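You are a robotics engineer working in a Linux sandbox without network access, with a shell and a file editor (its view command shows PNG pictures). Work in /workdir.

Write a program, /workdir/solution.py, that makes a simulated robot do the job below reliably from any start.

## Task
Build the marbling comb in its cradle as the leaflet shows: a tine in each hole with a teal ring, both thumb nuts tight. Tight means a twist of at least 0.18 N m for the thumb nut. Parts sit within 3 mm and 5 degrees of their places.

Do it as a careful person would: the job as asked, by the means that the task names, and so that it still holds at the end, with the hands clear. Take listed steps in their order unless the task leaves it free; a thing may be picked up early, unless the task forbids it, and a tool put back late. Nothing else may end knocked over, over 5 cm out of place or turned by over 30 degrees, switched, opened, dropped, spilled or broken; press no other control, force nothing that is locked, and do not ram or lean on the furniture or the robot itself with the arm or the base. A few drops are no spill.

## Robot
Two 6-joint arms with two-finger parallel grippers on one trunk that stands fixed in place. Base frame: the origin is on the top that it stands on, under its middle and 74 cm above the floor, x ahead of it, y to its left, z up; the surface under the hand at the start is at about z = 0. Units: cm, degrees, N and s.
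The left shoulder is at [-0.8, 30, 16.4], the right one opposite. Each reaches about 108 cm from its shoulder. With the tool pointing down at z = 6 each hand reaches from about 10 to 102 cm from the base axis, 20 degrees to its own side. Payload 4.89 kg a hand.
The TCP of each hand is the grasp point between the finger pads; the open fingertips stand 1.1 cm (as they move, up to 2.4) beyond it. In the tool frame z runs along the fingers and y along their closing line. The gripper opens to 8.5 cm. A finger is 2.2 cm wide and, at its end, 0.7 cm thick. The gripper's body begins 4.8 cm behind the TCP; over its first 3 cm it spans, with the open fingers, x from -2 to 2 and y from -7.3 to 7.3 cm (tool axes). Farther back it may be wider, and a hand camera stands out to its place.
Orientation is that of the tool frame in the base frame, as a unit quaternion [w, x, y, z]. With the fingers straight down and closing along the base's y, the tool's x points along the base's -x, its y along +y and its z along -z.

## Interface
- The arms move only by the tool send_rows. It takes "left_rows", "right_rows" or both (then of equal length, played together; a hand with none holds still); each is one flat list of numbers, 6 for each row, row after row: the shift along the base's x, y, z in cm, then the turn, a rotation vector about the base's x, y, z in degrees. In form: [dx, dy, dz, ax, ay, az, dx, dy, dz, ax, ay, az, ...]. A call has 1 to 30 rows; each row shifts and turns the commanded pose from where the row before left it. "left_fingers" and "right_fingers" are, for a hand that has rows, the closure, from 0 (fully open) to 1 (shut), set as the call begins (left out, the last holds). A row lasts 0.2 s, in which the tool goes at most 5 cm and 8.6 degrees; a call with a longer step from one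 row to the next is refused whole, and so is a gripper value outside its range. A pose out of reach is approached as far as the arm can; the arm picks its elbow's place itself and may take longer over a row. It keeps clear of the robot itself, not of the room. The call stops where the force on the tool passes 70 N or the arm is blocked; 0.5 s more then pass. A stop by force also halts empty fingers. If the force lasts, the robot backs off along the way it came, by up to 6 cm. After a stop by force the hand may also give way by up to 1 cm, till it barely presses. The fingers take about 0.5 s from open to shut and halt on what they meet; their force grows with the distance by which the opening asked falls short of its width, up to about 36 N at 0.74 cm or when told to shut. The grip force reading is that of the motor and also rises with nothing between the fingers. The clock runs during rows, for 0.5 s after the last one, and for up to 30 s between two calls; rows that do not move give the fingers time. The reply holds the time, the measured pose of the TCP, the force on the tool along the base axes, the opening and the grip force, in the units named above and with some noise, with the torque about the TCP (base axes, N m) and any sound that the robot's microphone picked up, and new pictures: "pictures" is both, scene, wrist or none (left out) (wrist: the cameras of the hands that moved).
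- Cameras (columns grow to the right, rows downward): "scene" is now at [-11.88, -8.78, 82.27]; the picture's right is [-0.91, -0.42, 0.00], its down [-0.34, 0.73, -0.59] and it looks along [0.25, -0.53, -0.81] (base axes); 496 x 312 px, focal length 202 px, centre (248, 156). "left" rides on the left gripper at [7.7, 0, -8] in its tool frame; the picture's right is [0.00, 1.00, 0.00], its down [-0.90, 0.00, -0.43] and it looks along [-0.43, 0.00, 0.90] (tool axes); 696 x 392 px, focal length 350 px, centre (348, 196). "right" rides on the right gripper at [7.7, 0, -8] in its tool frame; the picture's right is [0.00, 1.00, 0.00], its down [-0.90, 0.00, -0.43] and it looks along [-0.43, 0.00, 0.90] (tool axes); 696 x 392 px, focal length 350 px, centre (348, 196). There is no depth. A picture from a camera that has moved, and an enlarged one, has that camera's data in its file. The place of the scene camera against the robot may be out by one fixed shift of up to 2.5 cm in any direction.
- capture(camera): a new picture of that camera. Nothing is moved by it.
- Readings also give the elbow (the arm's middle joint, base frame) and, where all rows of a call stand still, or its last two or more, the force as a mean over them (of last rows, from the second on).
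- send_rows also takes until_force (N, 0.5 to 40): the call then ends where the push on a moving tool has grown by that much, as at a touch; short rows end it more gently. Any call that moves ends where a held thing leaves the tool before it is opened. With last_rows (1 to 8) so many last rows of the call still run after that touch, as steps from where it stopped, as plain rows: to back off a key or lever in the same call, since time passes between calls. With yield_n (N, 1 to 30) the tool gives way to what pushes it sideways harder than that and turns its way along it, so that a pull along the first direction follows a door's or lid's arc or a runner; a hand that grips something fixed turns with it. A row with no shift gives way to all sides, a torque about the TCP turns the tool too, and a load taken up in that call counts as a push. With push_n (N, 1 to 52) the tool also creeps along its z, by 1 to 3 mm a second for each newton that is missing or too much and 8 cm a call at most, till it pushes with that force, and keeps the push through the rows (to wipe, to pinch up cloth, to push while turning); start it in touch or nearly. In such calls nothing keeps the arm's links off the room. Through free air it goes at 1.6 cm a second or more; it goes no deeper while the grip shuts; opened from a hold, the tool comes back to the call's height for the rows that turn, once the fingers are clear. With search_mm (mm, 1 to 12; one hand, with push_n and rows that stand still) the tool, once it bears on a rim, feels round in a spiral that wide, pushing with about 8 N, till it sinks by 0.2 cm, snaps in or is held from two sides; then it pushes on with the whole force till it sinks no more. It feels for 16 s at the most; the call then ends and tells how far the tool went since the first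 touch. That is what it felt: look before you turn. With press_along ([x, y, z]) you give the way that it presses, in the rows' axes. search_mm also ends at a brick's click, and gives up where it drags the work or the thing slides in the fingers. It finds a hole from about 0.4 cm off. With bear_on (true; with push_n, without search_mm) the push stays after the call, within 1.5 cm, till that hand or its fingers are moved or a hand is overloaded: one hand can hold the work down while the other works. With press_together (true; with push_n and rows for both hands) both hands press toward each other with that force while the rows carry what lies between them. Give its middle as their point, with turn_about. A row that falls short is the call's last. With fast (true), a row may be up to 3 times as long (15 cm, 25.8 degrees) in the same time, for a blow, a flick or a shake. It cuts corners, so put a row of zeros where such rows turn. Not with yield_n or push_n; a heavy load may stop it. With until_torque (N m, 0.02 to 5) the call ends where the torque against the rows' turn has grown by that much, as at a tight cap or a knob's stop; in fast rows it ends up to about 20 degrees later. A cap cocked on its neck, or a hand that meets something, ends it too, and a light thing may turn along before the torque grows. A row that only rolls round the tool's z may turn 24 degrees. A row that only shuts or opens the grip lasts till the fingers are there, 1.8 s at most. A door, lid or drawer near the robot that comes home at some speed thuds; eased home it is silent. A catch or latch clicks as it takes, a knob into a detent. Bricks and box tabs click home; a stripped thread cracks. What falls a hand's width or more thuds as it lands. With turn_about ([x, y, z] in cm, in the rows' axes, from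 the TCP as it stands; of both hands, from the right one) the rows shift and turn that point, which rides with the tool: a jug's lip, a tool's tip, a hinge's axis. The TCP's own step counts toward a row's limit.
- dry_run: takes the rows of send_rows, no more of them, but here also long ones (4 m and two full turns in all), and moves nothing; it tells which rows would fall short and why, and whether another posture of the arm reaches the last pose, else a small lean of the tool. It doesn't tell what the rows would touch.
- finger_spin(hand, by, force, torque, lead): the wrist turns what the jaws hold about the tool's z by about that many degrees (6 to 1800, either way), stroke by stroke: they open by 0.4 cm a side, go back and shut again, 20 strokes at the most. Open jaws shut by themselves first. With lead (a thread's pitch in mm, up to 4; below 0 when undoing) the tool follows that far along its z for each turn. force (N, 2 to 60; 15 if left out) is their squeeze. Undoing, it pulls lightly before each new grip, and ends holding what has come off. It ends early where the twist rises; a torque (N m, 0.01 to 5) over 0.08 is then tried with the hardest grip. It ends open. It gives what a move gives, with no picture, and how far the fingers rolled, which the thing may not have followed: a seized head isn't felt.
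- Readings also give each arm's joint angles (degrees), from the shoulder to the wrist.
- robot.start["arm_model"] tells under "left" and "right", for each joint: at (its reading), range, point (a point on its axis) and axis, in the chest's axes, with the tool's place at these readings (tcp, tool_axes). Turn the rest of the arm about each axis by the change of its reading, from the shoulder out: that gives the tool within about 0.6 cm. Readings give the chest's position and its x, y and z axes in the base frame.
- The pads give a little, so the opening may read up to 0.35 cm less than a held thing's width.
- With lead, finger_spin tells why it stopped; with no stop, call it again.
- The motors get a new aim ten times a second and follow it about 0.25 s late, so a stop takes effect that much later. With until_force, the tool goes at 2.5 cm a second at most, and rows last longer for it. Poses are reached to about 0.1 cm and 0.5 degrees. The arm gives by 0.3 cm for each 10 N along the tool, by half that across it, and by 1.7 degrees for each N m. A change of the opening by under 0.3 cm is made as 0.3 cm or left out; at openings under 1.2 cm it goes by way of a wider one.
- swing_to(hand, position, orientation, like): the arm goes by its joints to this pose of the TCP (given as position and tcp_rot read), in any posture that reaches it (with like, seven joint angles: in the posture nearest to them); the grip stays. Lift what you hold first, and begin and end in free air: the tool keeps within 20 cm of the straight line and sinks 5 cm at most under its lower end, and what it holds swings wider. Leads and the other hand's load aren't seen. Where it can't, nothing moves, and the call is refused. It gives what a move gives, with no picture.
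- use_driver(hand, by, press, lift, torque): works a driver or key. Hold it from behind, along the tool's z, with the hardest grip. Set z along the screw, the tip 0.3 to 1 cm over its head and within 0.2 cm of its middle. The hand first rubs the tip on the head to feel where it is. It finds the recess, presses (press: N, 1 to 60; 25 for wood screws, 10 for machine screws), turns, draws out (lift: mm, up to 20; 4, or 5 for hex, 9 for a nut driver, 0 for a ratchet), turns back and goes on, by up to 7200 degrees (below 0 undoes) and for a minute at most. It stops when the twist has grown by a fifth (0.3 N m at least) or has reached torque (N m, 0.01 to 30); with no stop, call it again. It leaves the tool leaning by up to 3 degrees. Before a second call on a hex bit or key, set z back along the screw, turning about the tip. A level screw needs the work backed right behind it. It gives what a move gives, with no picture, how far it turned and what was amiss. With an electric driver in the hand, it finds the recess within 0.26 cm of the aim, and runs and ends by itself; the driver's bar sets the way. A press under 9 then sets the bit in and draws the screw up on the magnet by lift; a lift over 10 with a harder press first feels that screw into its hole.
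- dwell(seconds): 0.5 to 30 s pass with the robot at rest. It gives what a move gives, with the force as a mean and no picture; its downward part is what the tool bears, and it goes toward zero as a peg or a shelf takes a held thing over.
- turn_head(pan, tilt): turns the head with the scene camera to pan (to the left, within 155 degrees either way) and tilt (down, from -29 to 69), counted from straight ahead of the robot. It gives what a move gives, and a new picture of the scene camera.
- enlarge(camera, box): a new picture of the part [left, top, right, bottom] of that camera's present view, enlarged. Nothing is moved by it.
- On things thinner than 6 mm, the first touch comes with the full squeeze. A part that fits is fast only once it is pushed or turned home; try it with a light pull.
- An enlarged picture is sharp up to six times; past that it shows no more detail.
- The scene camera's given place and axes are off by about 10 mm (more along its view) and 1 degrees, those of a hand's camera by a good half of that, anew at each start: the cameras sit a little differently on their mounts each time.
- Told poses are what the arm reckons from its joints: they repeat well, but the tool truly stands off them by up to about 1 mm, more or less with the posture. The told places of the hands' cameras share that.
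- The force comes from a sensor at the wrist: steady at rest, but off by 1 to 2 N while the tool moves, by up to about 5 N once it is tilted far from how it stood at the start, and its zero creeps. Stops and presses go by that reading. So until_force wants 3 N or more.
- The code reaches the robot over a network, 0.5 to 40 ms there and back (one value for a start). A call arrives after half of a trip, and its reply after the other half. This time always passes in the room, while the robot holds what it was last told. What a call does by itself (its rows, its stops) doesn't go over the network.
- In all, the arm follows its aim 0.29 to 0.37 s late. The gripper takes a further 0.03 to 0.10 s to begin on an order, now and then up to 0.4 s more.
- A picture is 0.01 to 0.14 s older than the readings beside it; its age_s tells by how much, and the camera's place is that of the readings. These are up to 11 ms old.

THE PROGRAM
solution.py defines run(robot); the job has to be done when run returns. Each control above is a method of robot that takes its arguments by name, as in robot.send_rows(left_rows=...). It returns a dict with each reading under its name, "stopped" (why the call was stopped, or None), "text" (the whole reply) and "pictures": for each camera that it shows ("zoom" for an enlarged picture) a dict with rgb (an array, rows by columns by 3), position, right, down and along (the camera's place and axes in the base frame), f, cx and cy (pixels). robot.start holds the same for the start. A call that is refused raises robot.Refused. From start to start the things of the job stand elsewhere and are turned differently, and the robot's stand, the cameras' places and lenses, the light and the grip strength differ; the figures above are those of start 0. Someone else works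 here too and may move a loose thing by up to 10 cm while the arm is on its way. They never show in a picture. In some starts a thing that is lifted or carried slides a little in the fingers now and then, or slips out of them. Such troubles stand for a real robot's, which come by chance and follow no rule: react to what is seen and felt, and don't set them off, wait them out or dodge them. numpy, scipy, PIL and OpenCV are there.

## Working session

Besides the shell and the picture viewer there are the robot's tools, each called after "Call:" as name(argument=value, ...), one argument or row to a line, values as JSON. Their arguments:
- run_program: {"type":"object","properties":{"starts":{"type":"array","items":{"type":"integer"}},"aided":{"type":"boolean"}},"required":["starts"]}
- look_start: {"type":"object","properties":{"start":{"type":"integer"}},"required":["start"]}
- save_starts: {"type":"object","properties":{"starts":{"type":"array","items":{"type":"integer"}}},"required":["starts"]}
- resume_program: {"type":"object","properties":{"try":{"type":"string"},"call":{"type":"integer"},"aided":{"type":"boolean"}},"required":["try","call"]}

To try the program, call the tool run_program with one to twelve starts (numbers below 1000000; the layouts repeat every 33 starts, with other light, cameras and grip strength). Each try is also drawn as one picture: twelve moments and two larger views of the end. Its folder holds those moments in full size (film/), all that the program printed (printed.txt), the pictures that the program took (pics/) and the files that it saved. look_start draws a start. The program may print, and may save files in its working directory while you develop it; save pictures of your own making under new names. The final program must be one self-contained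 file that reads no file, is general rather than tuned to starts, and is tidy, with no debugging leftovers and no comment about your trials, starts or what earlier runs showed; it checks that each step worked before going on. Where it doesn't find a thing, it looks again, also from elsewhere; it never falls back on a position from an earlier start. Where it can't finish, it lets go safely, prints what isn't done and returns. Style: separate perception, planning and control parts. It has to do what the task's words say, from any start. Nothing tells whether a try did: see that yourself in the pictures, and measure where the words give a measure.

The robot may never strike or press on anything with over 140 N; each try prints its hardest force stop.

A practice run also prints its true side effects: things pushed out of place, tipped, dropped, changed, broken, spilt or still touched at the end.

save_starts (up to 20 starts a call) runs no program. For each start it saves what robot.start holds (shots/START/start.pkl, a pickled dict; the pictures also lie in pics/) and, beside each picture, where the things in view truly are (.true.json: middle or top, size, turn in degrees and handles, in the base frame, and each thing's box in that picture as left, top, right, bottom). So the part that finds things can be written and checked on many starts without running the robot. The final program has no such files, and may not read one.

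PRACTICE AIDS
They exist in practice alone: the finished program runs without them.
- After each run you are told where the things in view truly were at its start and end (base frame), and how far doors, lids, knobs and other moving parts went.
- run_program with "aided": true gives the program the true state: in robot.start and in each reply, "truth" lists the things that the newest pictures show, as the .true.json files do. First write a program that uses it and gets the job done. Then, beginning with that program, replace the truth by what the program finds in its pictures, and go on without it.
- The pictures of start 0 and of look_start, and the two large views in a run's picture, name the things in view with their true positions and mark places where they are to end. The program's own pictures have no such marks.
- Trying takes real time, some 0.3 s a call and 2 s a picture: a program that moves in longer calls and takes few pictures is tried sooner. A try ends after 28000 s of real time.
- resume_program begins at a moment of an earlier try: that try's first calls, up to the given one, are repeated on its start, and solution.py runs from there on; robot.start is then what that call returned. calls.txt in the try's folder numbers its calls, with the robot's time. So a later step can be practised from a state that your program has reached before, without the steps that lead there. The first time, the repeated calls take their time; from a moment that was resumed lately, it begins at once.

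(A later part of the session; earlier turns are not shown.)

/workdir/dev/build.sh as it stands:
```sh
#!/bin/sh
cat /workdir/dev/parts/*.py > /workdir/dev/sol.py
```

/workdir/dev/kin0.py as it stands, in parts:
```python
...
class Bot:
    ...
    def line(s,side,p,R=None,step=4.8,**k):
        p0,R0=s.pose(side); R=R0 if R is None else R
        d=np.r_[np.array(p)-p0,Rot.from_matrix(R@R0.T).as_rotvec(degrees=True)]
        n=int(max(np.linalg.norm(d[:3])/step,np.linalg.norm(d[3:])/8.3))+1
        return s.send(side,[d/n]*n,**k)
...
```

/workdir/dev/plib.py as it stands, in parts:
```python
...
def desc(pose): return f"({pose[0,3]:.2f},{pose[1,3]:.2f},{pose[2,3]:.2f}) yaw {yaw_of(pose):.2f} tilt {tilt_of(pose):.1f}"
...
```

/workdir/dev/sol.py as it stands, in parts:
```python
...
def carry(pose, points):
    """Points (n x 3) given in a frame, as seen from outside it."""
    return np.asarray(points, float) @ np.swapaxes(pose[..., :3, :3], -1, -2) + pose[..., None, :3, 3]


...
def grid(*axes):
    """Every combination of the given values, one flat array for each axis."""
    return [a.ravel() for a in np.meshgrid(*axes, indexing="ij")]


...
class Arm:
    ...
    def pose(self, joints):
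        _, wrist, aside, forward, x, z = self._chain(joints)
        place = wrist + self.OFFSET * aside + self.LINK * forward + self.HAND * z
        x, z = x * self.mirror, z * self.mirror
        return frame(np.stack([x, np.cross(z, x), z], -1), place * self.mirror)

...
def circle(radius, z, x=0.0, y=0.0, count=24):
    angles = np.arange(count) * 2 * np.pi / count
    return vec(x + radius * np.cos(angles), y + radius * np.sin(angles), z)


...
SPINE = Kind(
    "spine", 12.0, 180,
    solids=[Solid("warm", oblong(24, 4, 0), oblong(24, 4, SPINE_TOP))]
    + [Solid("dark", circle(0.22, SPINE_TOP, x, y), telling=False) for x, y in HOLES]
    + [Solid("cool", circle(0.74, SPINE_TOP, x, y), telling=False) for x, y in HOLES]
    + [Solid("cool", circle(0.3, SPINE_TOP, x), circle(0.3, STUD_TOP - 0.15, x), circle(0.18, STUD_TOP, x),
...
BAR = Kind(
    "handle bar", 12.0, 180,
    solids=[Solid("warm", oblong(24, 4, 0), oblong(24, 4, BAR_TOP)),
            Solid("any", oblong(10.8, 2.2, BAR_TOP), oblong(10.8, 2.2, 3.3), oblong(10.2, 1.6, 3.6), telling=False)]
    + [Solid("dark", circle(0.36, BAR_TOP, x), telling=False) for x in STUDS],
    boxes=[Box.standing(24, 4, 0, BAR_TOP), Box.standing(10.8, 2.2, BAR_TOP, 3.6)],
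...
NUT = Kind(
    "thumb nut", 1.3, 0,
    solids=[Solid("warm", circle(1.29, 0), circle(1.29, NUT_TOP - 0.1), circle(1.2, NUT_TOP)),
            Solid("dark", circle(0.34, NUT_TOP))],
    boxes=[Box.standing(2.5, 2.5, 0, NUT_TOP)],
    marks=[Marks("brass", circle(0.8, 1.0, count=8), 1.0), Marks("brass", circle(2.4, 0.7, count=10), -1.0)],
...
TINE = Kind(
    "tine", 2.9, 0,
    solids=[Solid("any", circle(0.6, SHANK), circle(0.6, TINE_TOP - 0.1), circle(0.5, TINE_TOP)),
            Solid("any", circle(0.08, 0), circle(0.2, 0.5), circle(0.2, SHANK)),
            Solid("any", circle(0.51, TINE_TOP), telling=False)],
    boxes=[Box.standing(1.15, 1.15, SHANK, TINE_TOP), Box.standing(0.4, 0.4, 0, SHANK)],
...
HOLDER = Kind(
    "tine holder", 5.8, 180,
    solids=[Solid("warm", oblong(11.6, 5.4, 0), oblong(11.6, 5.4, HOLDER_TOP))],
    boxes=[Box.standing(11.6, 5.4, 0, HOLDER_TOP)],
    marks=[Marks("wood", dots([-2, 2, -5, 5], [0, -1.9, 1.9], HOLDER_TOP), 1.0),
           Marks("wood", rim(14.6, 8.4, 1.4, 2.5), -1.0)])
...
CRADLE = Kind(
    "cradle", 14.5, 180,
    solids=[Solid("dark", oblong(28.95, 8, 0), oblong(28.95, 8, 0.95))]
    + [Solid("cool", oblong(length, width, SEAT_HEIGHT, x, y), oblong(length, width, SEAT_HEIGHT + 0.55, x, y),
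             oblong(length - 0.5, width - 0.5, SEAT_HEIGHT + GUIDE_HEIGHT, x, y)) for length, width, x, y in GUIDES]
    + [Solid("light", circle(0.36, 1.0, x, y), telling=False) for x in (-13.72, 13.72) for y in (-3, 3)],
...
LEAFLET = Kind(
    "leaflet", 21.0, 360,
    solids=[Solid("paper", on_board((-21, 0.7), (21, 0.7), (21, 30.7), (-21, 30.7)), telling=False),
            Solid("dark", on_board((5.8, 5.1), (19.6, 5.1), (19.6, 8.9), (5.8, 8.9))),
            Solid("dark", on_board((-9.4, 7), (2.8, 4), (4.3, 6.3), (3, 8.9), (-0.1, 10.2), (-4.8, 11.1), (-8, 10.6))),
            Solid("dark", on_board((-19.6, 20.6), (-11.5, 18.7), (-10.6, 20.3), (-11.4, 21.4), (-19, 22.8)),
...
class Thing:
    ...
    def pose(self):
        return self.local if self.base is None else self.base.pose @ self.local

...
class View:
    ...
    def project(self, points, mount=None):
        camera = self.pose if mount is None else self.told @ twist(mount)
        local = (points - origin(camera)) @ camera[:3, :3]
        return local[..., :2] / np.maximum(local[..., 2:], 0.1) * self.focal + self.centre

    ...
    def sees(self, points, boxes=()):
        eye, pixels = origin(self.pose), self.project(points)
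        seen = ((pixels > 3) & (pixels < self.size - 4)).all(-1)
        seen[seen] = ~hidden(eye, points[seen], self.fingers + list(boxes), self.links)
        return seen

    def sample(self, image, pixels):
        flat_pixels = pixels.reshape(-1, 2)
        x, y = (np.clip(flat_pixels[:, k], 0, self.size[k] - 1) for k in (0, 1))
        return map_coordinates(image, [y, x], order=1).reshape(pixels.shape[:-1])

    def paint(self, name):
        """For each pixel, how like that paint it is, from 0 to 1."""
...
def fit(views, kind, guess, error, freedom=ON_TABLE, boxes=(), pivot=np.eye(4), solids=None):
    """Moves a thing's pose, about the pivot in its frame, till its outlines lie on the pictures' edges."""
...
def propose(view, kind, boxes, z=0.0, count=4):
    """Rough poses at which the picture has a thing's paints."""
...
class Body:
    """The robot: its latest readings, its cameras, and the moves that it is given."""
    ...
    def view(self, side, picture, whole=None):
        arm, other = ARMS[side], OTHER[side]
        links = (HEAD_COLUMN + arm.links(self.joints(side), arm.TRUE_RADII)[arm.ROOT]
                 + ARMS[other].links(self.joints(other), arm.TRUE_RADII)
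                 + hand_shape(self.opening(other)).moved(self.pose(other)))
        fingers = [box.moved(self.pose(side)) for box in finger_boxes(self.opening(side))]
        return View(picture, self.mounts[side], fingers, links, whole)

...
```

View /workdir/pics/m.png

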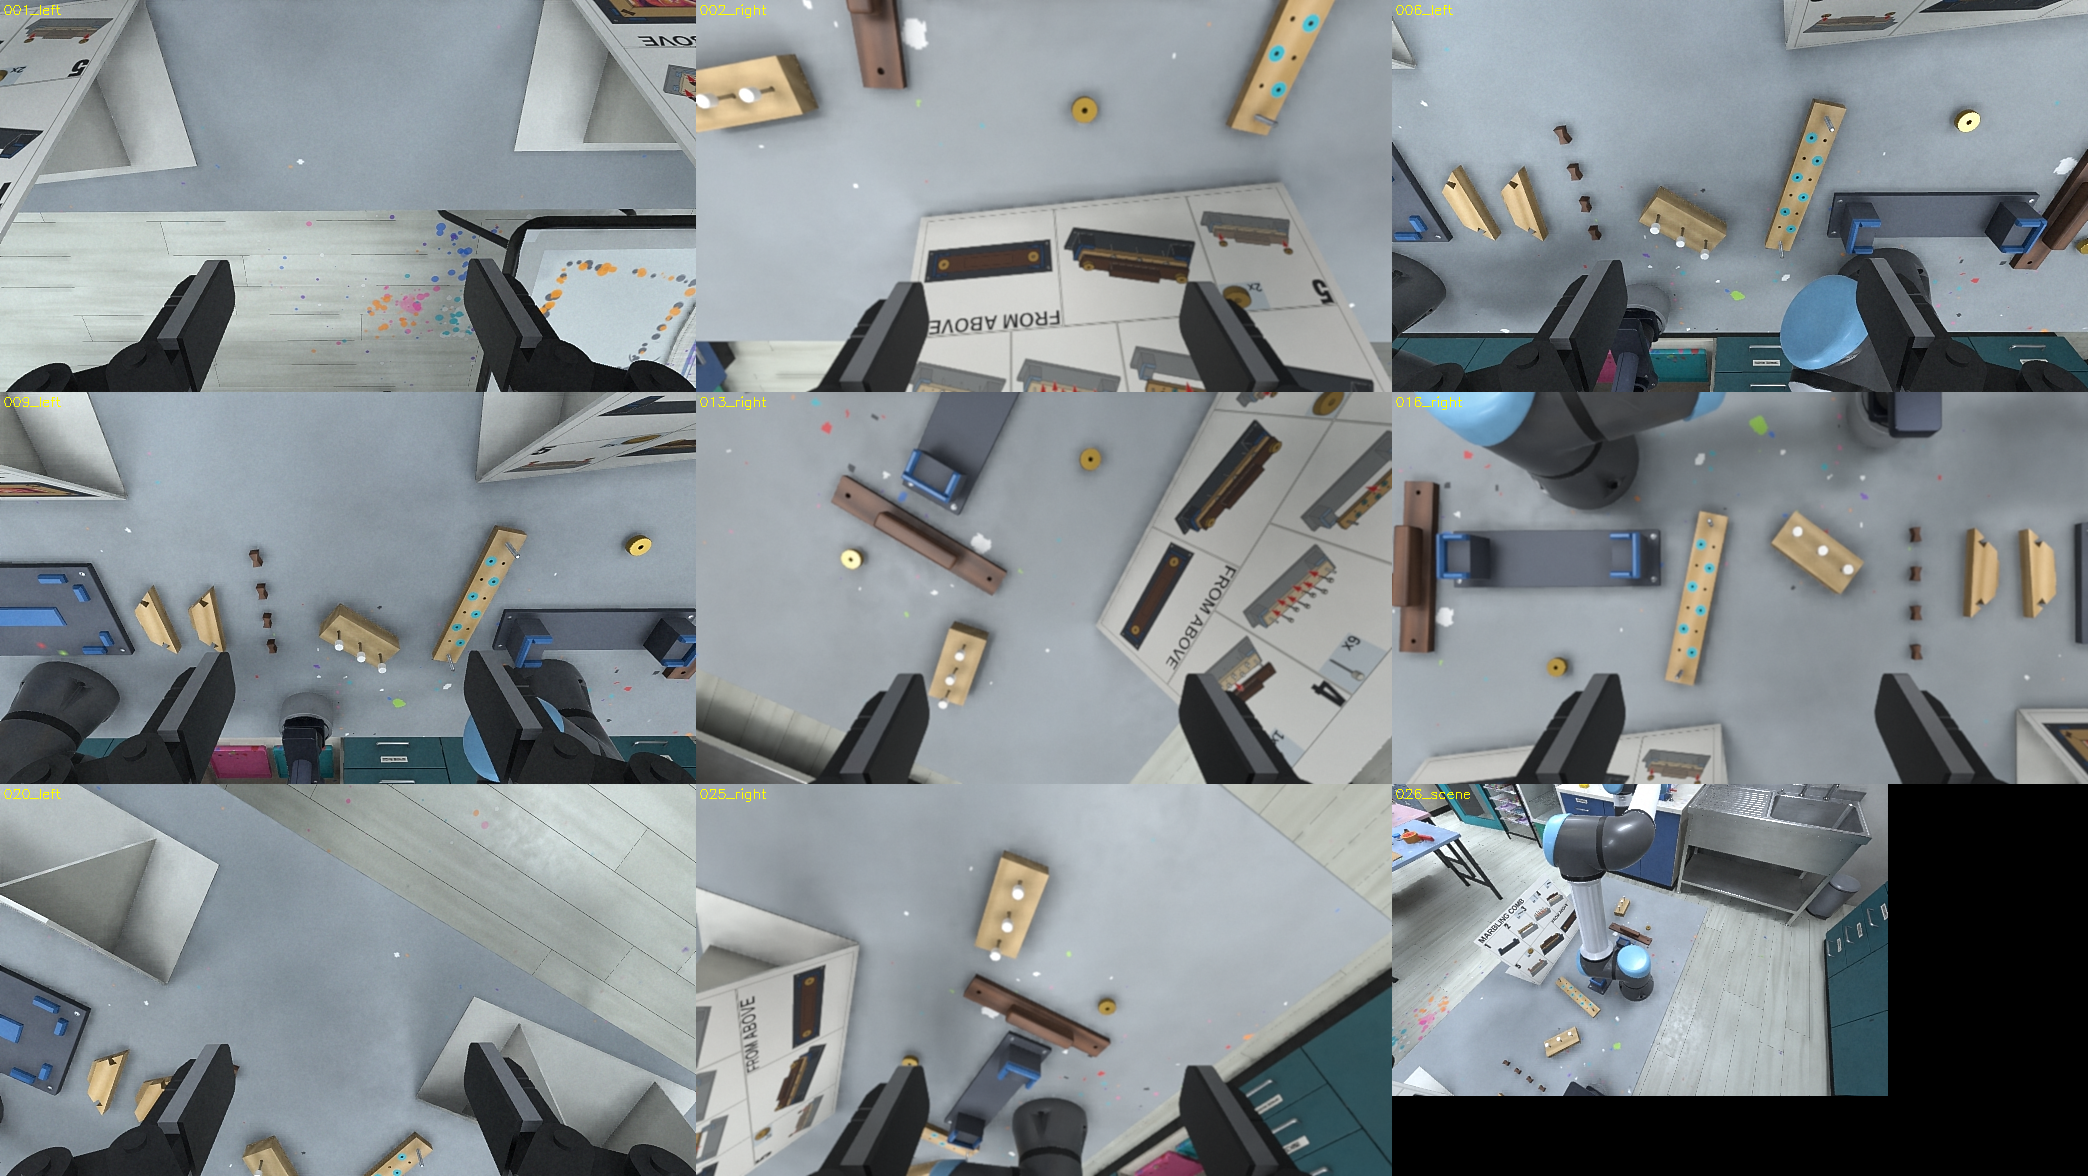

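```bash
cd /workdir; cat dev/vis0.py | head -20; cat > dev/replay.py <<'E'
from plib import *
import pickle, glob
NAMES={'comb spine':SPINE,'comb handle bar':BAR,'thumb nut':NUT,'tine holder':HOLDER,'comb cradle':CRADLE,'comb leaflet':LEAFLET,'comb tine':TINE}
class Fake:
    def __init__(s,st): s.start=st
def load(run):
    first,log=pickle.load(open(run+'/states.pkl','rb'))
    files=[f[:-4] for f in sorted(glob.glob(run+'/pics/*.png')) if '/000_' not in f]
    body=Body(Fake(first)); views=[]; truth={}
    for (c,cam,st),f in zip(log,files):
        for t in st.get('truth',[]): truth[(t['name'],round(t['centre'][0]/1.5),round(t['centre'][1]/1.5))]=t
        if cam=='scene': continue
        body.state=st; p=vis0.load(f); v=body.view(cam,p,views[-1].whole if c=='enlarge' else None); v.rgb=p['rgb']; v.name=f.split('/')[-1]; v.side=cam; v.state=st
        v.whole=views[-1].whole if c=='enlarge' else v; views.append(v)
    return body,views,list(truth.values())
RUNS=sorted(glob.glob('/workdir/runs/01[56]_start*'),key=lambda r:int(r.split('start')[1]))
E
python3 - <<'E'
import sys; sys.path.insert(0,'/workdir/dev')
from replay import *
import collections
for r in RUNS[:16]:
    b,v,t=load(r); print(r[-8:],dict(collections.Counter(x['name'] for x in t if 'comb' in x['name'] or 'nut' in x['name'] or 'holder' in x['name'])))
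print([x for x in t if 'leaflet' in x['name'] or 'cradle' in x['name']]); print(set(x['name'] for x in t))
E
```

```text
import numpy as np, cv2, json
from scipy.spatial.transform import Rotation as Rot
from scipy.optimize import least_squares
def load(path):
    d=json.load(open(path+'.json')); d={k:(np.array(v) if isinstance(v,list) else v) for k,v in d.items()}
    d['rgb']=cv2.imread(path+'.png')[...,::-1].copy(); return d
def cam(p,d=np.zeros(6)):
    R=np.stack([p['right'],p['down'],p['along']],1); U,_,V=np.linalg.svd(R); R=U@V
    return p['position']+R@d[:3], R@Rot.from_rotvec(np.radians(d[3:6])).as_matrix()
def proj(p,P,d=np.zeros(6)):
    c,R=cam(p,d); X=(np.asarray(P)-c)@R
    return X[...,:2]/X[...,2:]*p['f']+[p['cx']-.5,p['cy']-.5]
def back(p,uv,z,d=np.zeros(6)):
    c,R=cam(p,d); uv=np.asarray(uv,float); r=np.concatenate([(uv-[p['cx']-.5,p['cy']-.5])/p['f'],np.ones(uv.shape[:-1]+(1,))],-1)@R.T
    return c+r*((z-c[2])/r[...,2])[...,None]
def tri(obs,d):
    A=np.zeros((3,3)); b=np.zeros(3)
    for p,uv in obs:
        c,R=cam(p,d); r=R@np.r_[(np.array(uv)-[p['cx']-.5,p['cy']-.5])/p['f'],1]; r/=np.linalg.norm(r)
        M=np.eye(3)-np.outer(r,r); A+=M; b+=M@c
5_start0 {'comb spine': 1, 'comb tine': 6, 'comb handle bar': 1, 'thumb nut': 2, 'comb leaflet': 1, 'tine holder': 2, 'walnut bow tie': 3}
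5_start1 {'comb spine': 1, 'comb tine': 6, 'comb handle bar': 1, 'thumb nut': 2, 'tine holder': 2, 'walnut bow tie': 4, 'comb leaflet': 1}
5_start2 {'comb spine': 1, 'comb tine': 6, 'comb handle bar': 1, 'thumb nut': 2, 'tine holder': 2, 'walnut bow tie': 4, 'comb leaflet': 1}
5_start3 {'comb spine': 1, 'comb tine': 6, 'comb handle bar': 1, 'thumb nut': 2, 'tine holder': 1, 'walnut bow tie': 1, 'comb leaflet': 1}
6_start4 {'comb spine': 1, 'comb tine': 6, 'comb handle bar': 1, 'thumb nut': 2, 'comb leaflet': 1, 'tine holder': 2, 'walnut bow tie': 2}
6_start5 {'comb spine': 1, 'comb tine': 6, 'comb handle bar': 1, 'thumb nut': 2, 'tine holder': 2, 'walnut bow tie': 4, 'comb leaflet': 1}
6_start6 {'comb spine': 1, 'comb handle bar': 1, 'thumb nut': 2, 'comb leaflet': 1, 'walnut bow tie': 3, 'comb tine': 6, 'tine holder': 1}
6_start7 {'comb spine': 1, 'comb tine': 6, 'comb handle bar': 1, 'thumb nut': 2, 'tine holder': 2, 'comb leaflet': 1}
6_start8 {'comb spine': 1, 'comb tine': 6, 'comb handle bar': 1, 'thumb nut': 2, 'tine holder': 2, 'comb leaflet': 1}
6_start9 {'comb spine': 1, 'comb tine': 6, 'comb handle bar': 1, 'thumb nut': 2, 'tine holder': 2, 'walnut bow tie': 2, 'comb leaflet': 1}
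_start10 {'comb spine': 1, 'comb tine': 6, 'comb handle bar': 1, 'thumb nut': 2, 'tine holder': 2, 'comb leaflet': 1, 'walnut bow tie': 4}
_start11 {'comb spine': 1, 'comb tine': 6, 'comb handle bar': 1, 'thumb nut': 2, 'walnut bow tie': 4, 'tine holder': 2, 'comb leaflet': 1}
_start12 {'comb spine': 1, 'comb handle bar': 1, 'thumb nut': 2, 'comb leaflet': 1, 'tine holder': 2, 'comb tine': 6, 'walnut bow tie': 4}
_start13 {'comb spine': 1, 'comb tine': 6, 'comb handle bar': 1, 'thumb nut': 2, 'walnut bow tie': 3, 'tine holder': 2, 'comb leaflet': 1}
_start14 {'comb spine': 1, 'comb handle bar': 1, 'thumb nut': 2, 'comb leaflet': 1, 'walnut bow tie': 4, 'tine holder': 2, 'comb tine': 6}
_start23 {'comb spine': 1, 'comb tine': 6, 'comb handle bar': 1, 'thumb nut': 2, 'comb leaflet': 1, 'tine holder': 1, 'walnut bow tie': 4}
[{'name': 'comb leaflet', 'centre': [40.9, 0.4, 13.3], 'size': [42.0, 19.3, 26.5], 'yaw': -130.0, 'tilt': 0, 'foot_top_z': [0.0, 26.5]}]
{'short frame bar', 'thumb nut', 'comb handle bar', 'comb leaflet', 'tine holder', 'comb tine', 'comb spine', 'walnut bow tie'}
```

```bash
cd /workdir; sh dev/build.sh; cat > dev/t7.py <<'E'
from replay import *
import time
ROUGH=np.array([3,3,.7,1,1,30.])
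def paint_score(view,kind,pose):
    s=0
    for m in kind.marks:
        P=carry(pose,m.points); ok=view.sees(P)
        if ok.any(): s+=m.weight*view.sample(view.paint(m.paint),view.project(P[ok])).mean()
    return s
rows=[]
for r in RUNS:
    b,views,truth=load(r); t0=time.time()
    for v in views:
        for kind in (CRADLE,SPINE,BAR,HOLDER,NUT,LEAFLET):
            for g in propose(v,kind,[]):
                f=fit([v],kind,g,{NUT:.6,LEAFLET:2.}.get(kind,1.2),ROUGH)
                T=[t for t in truth if NAMES.get(t['name']) is kind]
                d=min([np.hypot(*(np.array(t['centre'][:2])-f.pose[:2,3])) for t in T],default=99)
                rows.append((r.split('start')[1],v.name,kind.name,desc(f.pose),d,f.shown,f.in_view,f.doubt,paint_score(v,kind,f.pose)))
    print(r,time.time()-t0)
pickle.dump(rows,open('/workdir/dev/rows.pkl','wb'))
E
cd dev; python3 t7.py | tail -3; python3 - <<'E'
import pickle,numpy as np
rows=pickle.load(open('/workdir/dev/rows.pkl','rb'))
import matplotlib; matplotlib.use('Agg'); import matplotlib.pyplot as plt
fig,ax=plt.subplots(2,6,figsize=(20,7))
for i,k in enumerate(['cradle','spine','handle bar','tine holder','thumb nut','leaflet']):
    R=[r for r in rows if r[2]==k]
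    def good(r):
        if k=='cradle':
            x,y=map(float,r[3][1:].split(')')[0].split(',')[:2]); return (abs(x-20.5)<3 and abs(y+41)<7) or (r[0]=='23' and abs(x-16)<3 and abs(y-26)<3)
        return r[4]<2.5
    c=['g' if good(r) else 'r' for r in R]
    ax[0,i].scatter([r[6] for r in R],[r[5] for r in R],c=c,s=9); ax[0,i].set_title(k+' shown vs inview'); ax[0,i].grid()
    ax[1,i].scatter([r[8] for r in R],[r[5] for r in R],c=c,s=9); ax[1,i].set_title('shown vs paint'); ax[1,i].grid()
plt.tight_layout(); plt.savefig('/workdir/pics/m.png',dpi=85)
E
```

```text
/workdir/runs/016_start13 9.886671543121338
/workdir/runs/016_start14 9.95718240737915
/workdir/runs/016_start23 9.766314506530762Traceback (most recent call last):
  File "<stdin>", line 3, in <module>
ModuleNotFoundError: No module named 'matplotlib'
```

View /workdir/pics/m.png

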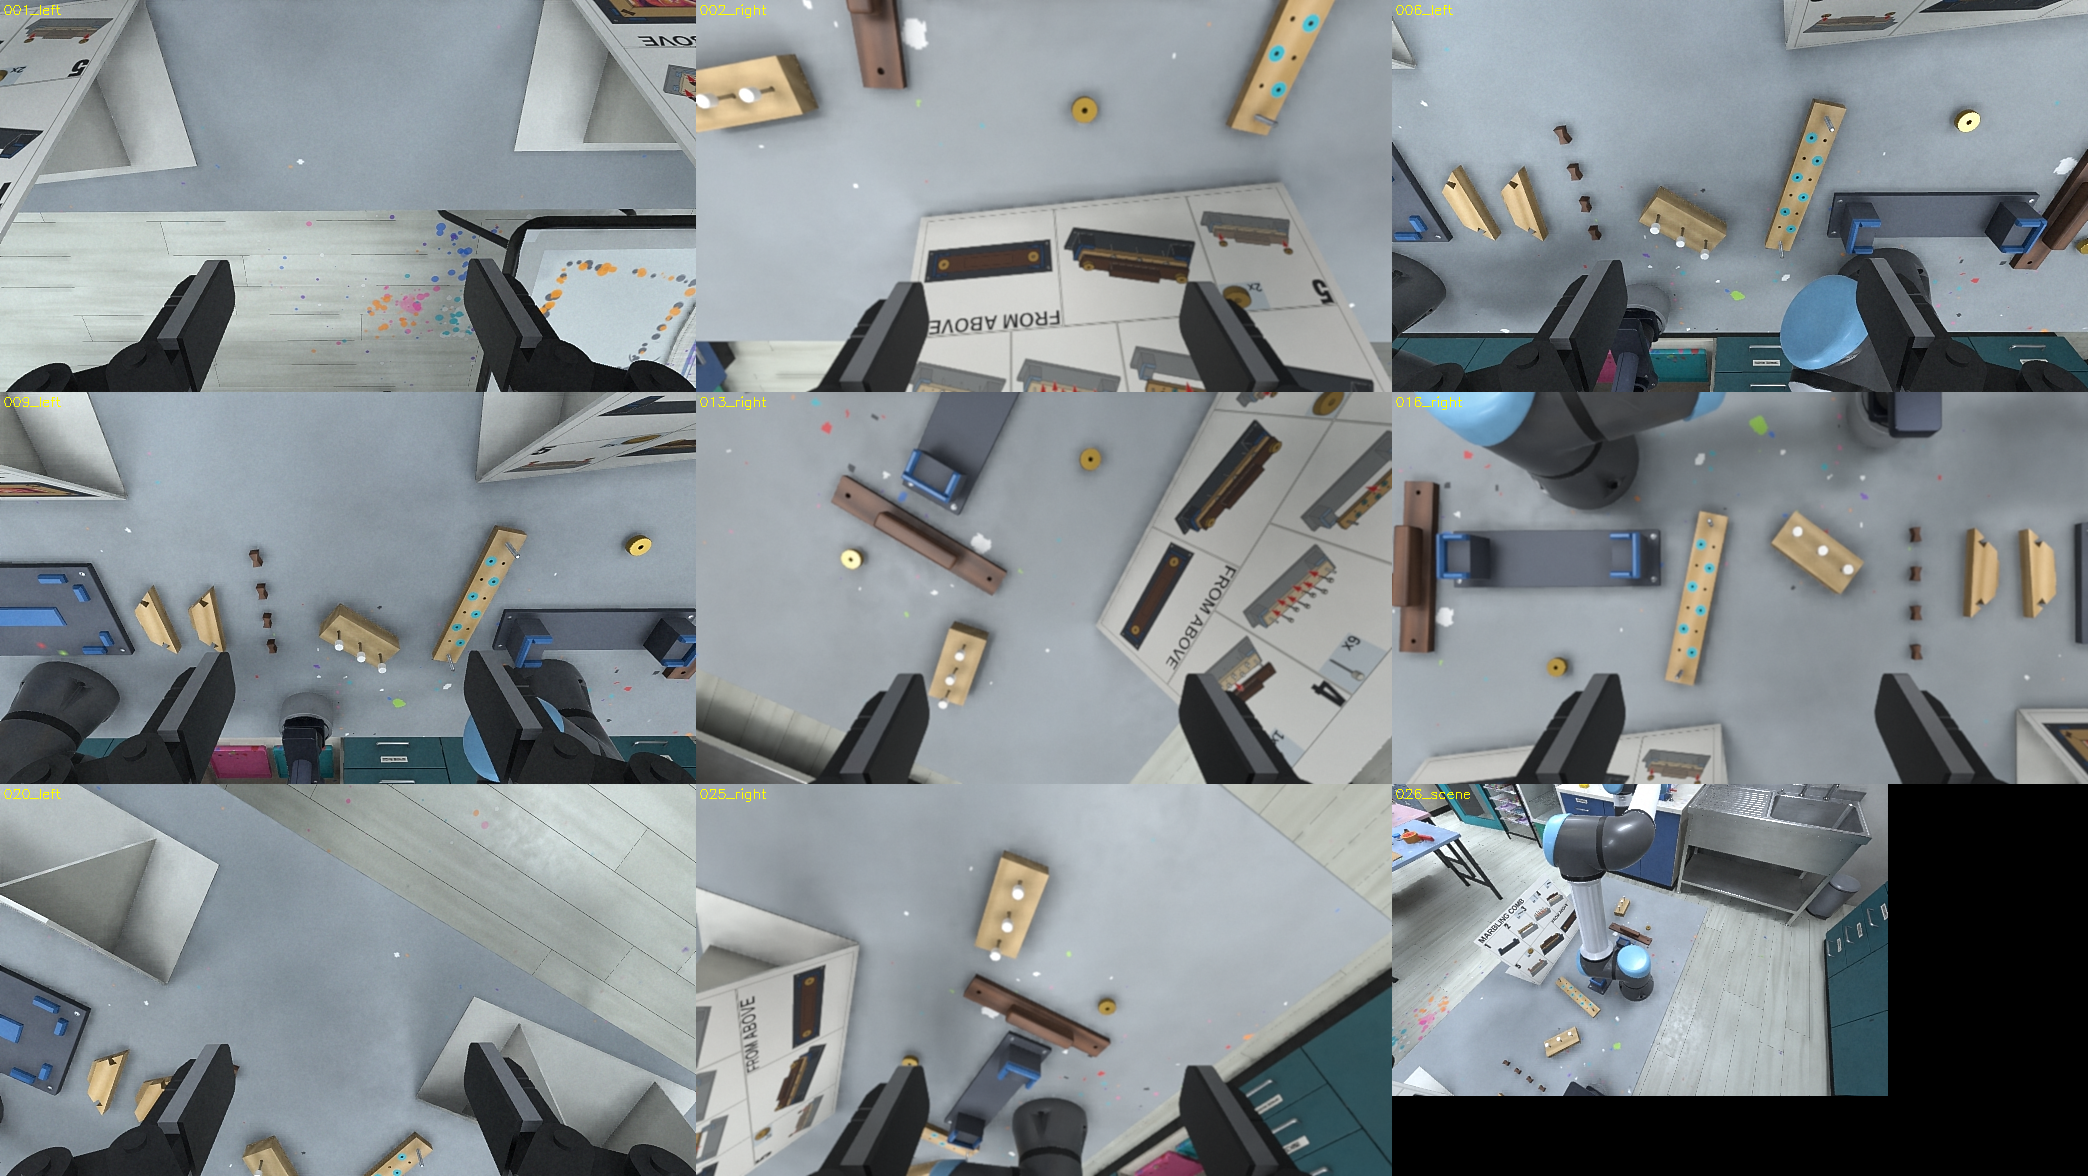

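```bash
cd /workdir; cat > dev/scat.py <<'E'
import pickle,numpy as np,cv2
rows=pickle.load(open('/workdir/dev/rows.pkl','rb'))
S=240; img=np.full((2*S,6*S,3),255,np.uint8)
def good(r):
    if r[2]=='cradle':
        x,y=map(float,r[3][1:].split(')')[0].split(',')[:2]); return (abs(x-20.5)<3 and abs(y+41)<7) or (r[0]=='23' and abs(x-16)<3 and abs(y-26)<3)
    return r[4]<2.5
for i,k in enumerate(['cradle','spine','handle bar','tine holder','thumb nut','leaflet']):
    for j,(col,hi) in enumerate(((6,1),(8,2 if i<2 else 1))):
        def P(x,y): return (int(i*S+10+x/hi*(S-20)),int(j*S+S-10-y*(S-20)))
        for g in np.arange(0,1.01,.2): cv2.line(img,P(g*hi,0),P(g*hi,1),(210,)*3); cv2.line(img,P(0,g),P(hi,g),(210,)*3)
        for r in rows:
            if r[2]==k: cv2.circle(img,P(max(r[col],0),r[5]),2,(0,160,0) if good(r) else (0,0,255),-1)
        cv2.putText(img,k+(' inview' if j==0 else ' paint'),P(0,0.02),0,.4,(0,0,0))
cv2.imwrite('/workdir/pics/m.png',img)
E
python3 dev/scat.py
```

```text
(no output)
```

View /workdir/pics/m.png

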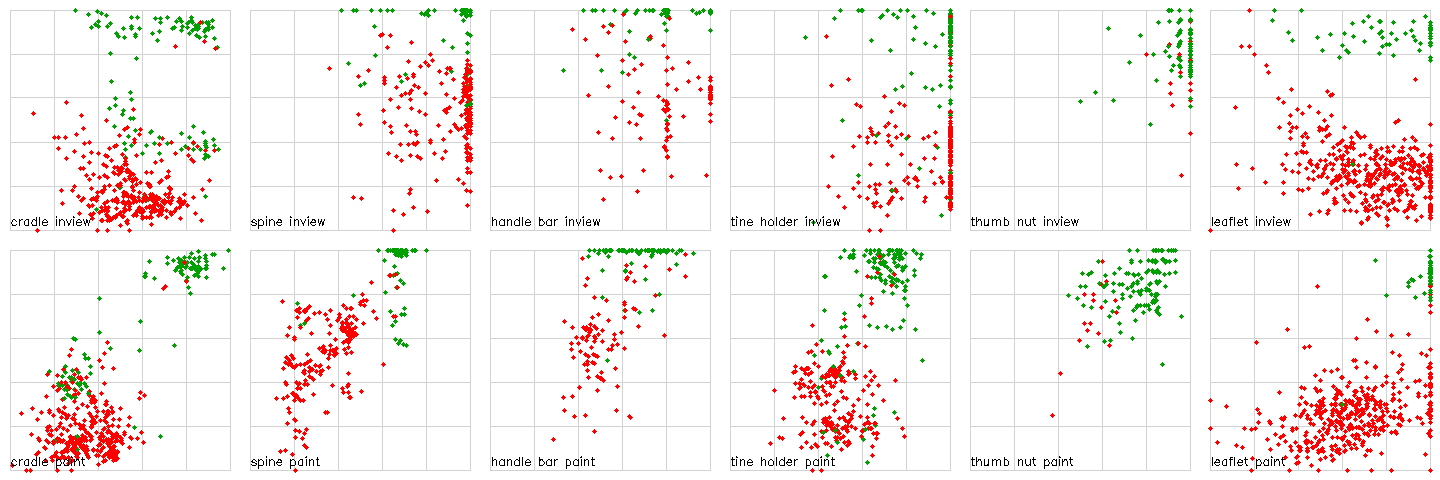

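```bash
cd /workdir; cat >> dev/scat.py <<'E'
for r in sorted(rows,key=lambda r:r[2]):
    if not good(r) and r[5]>.78: print(r[0],r[1],r[2],r[3][:32],*[round(float(x),2) for x in r[4:]])
E
python3 dev/scat.py
```

```text
23 005_left cradle (14.21,20.27,0.17) yaw 45.03 til 99.0 0.83 0.93 0.05 1.39
23 009_right cradle (14.22,19.64,0.46) yaw 45.75 til 99.0 0.86 0.88 0.14 1.6
23 012_left cradle (14.13,20.28,0.09) yaw 45.04 til 99.0 0.83 0.75 0.08 1.41
23 019_right cradle (14.40,20.24,0.19) yaw 45.49 til 99.0 0.95 0.86 0.1 1.59
1 002_right handle bar (34.40,-57.91,0.11) yaw 92.46 ti 7.63 0.87 0.73 0.23 0.44
1 023_right handle bar (35.26,-59.57,-0.02) yaw 92.43 t 5.93 0.78 0.81 0.18 0.47
3 023_right handle bar (9.20,-56.02,-0.05) yaw 142.72 t 7.39 0.91 0.37 0.28 0.82
4 006_right handle bar (27.08,-16.39,0.62) yaw 12.43 ti 58.15 0.84 0.79 0.32 0.44
6 006_left handle bar (39.07,-52.02,1.22) yaw 97.20 ti 5.89 0.79 0.49 0.39 0.75
6 016_right handle bar (36.17,-40.06,0.39) yaw 97.76 ti 6.43 0.93 0.56 0.19 0.62
10 019_right handle bar (32.32,-48.73,0.08) yaw 71.36 ti 6.78 0.92 0.51 0.15 0.71
11 020_right handle bar (33.54,-43.36,0.06) yaw 82.43 ti 6.09 0.9 0.54 0.28 0.64
11 023_left handle bar (32.31,-52.18,-0.36) yaw 82.36 t 2.88 0.86 0.61 0.76 0.66
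12 008_right handle bar (36.34,-48.67,-0.92) yaw 86.36 t 3.03 0.88 0.73 0.56 0.89
12 008_right handle bar (35.93,-55.34,-0.97) yaw 86.27 t 3.68 0.98 0.6 0.52 0.89
12 012_right handle bar (35.86,-58.29,0.20) yaw 86.71 ti 6.62 0.87 0.43 0.49 0.62
14 006_right handle bar (32.39,-61.67,-0.14) yaw 86.61 t 7.2 0.87 0.72 0.3 0.62
23 001_left handle bar (32.49,29.93,0.59) yaw 141.22 ti 23.38 0.96 0.81 0.19 0.42
0 020_left leaflet (34.94,-39.46,0.03) yaw 55.23 ti 21.24 0.8 0.2 1.11 1.0
3 023_right leaflet (-7.62,-107.29,0.17) yaw -141.80 81.56 0.83 0.14 1.39 0.49
5 023_left leaflet (-32.96,-48.59,0.15) yaw 89.40 t 86.99 1.0 0.18 1.54 1.0
23 001_left leaflet (84.36,18.41,0.07) yaw 155.63 ti 47.04 0.83 0.18 1.35 1.0
1 006_right spine (16.76,-18.20,-0.22) yaw 0.02 ti 6.04 0.8 0.82 0.38 1.03
4 009_right spine (32.87,-14.75,-0.13) yaw 13.41 t 6.03 0.89 0.59 0.23 1.27
7 005_left spine (34.97,-50.83,-0.77) yaw 111.17  6.58 0.85 0.73 0.53 1.1
11 006_right spine (38.16,-11.82,-0.08) yaw 77.82 t 5.8 0.89 0.64 0.27 1.28
13 009_right spine (0.35,-25.82,0.28) yaw 20.15 til 6.5 0.83 0.62 0.52 1.34
23 001_left spine (27.90,33.38,-0.09) yaw 141.26 t 5.6 0.89 0.6 0.16 1.32
0 013_right thumb nut (57.49,-26.54,0.00) yaw -1.70 ti 29.21 0.8 0.8 0.5 0.52
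2 001_left thumb nut (60.14,-37.90,0.11) yaw 12.62 ti 27.88 0.84 0.9 0.72 0.6
2 023_right thumb nut (62.68,-22.57,0.00) yaw -9.83 ti 17.02 0.86 1.0 0.73 0.62
12 012_right thumb nut (60.25,-33.19,0.03) yaw 4.47 til 30.67 0.95 1.0 0.63 0.6
13 020_right thumb nut (55.85,-23.29,0.01) yaw 11.81 ti 23.67 0.8 0.95 0.44 0.56
3 009_right tine holder (22.84,-14.54,0.58) yaw 96.99 ti 63.26 0.9 1.0 0.34 0.67
3 013_left tine holder (22.50,-14.78,-0.52) yaw 97.68 t 63.02 0.89 1.0 0.34 0.75
6 012_right tine holder (14.38,-71.95,0.36) yaw 119.04 t 67.04 0.94 1.0 0.2 0.69
6 016_right tine holder (13.62,-71.80,0.06) yaw 119.45 t 67.01 0.84 1.0 0.21 0.73
23 005_left tine holder (7.27,-8.79,-0.05) yaw 22.65 til 61.23 0.78 1.0 0.28 0.64
23 012_left tine holder (7.23,-8.80,-0.03) yaw 22.48 til 61.26 0.88 0.44 0.67 0.62
23 019_right tine holder (7.68,-9.00,0.18) yaw 23.06 tilt 61.21 0.97 1.0 0.49 0.68
```

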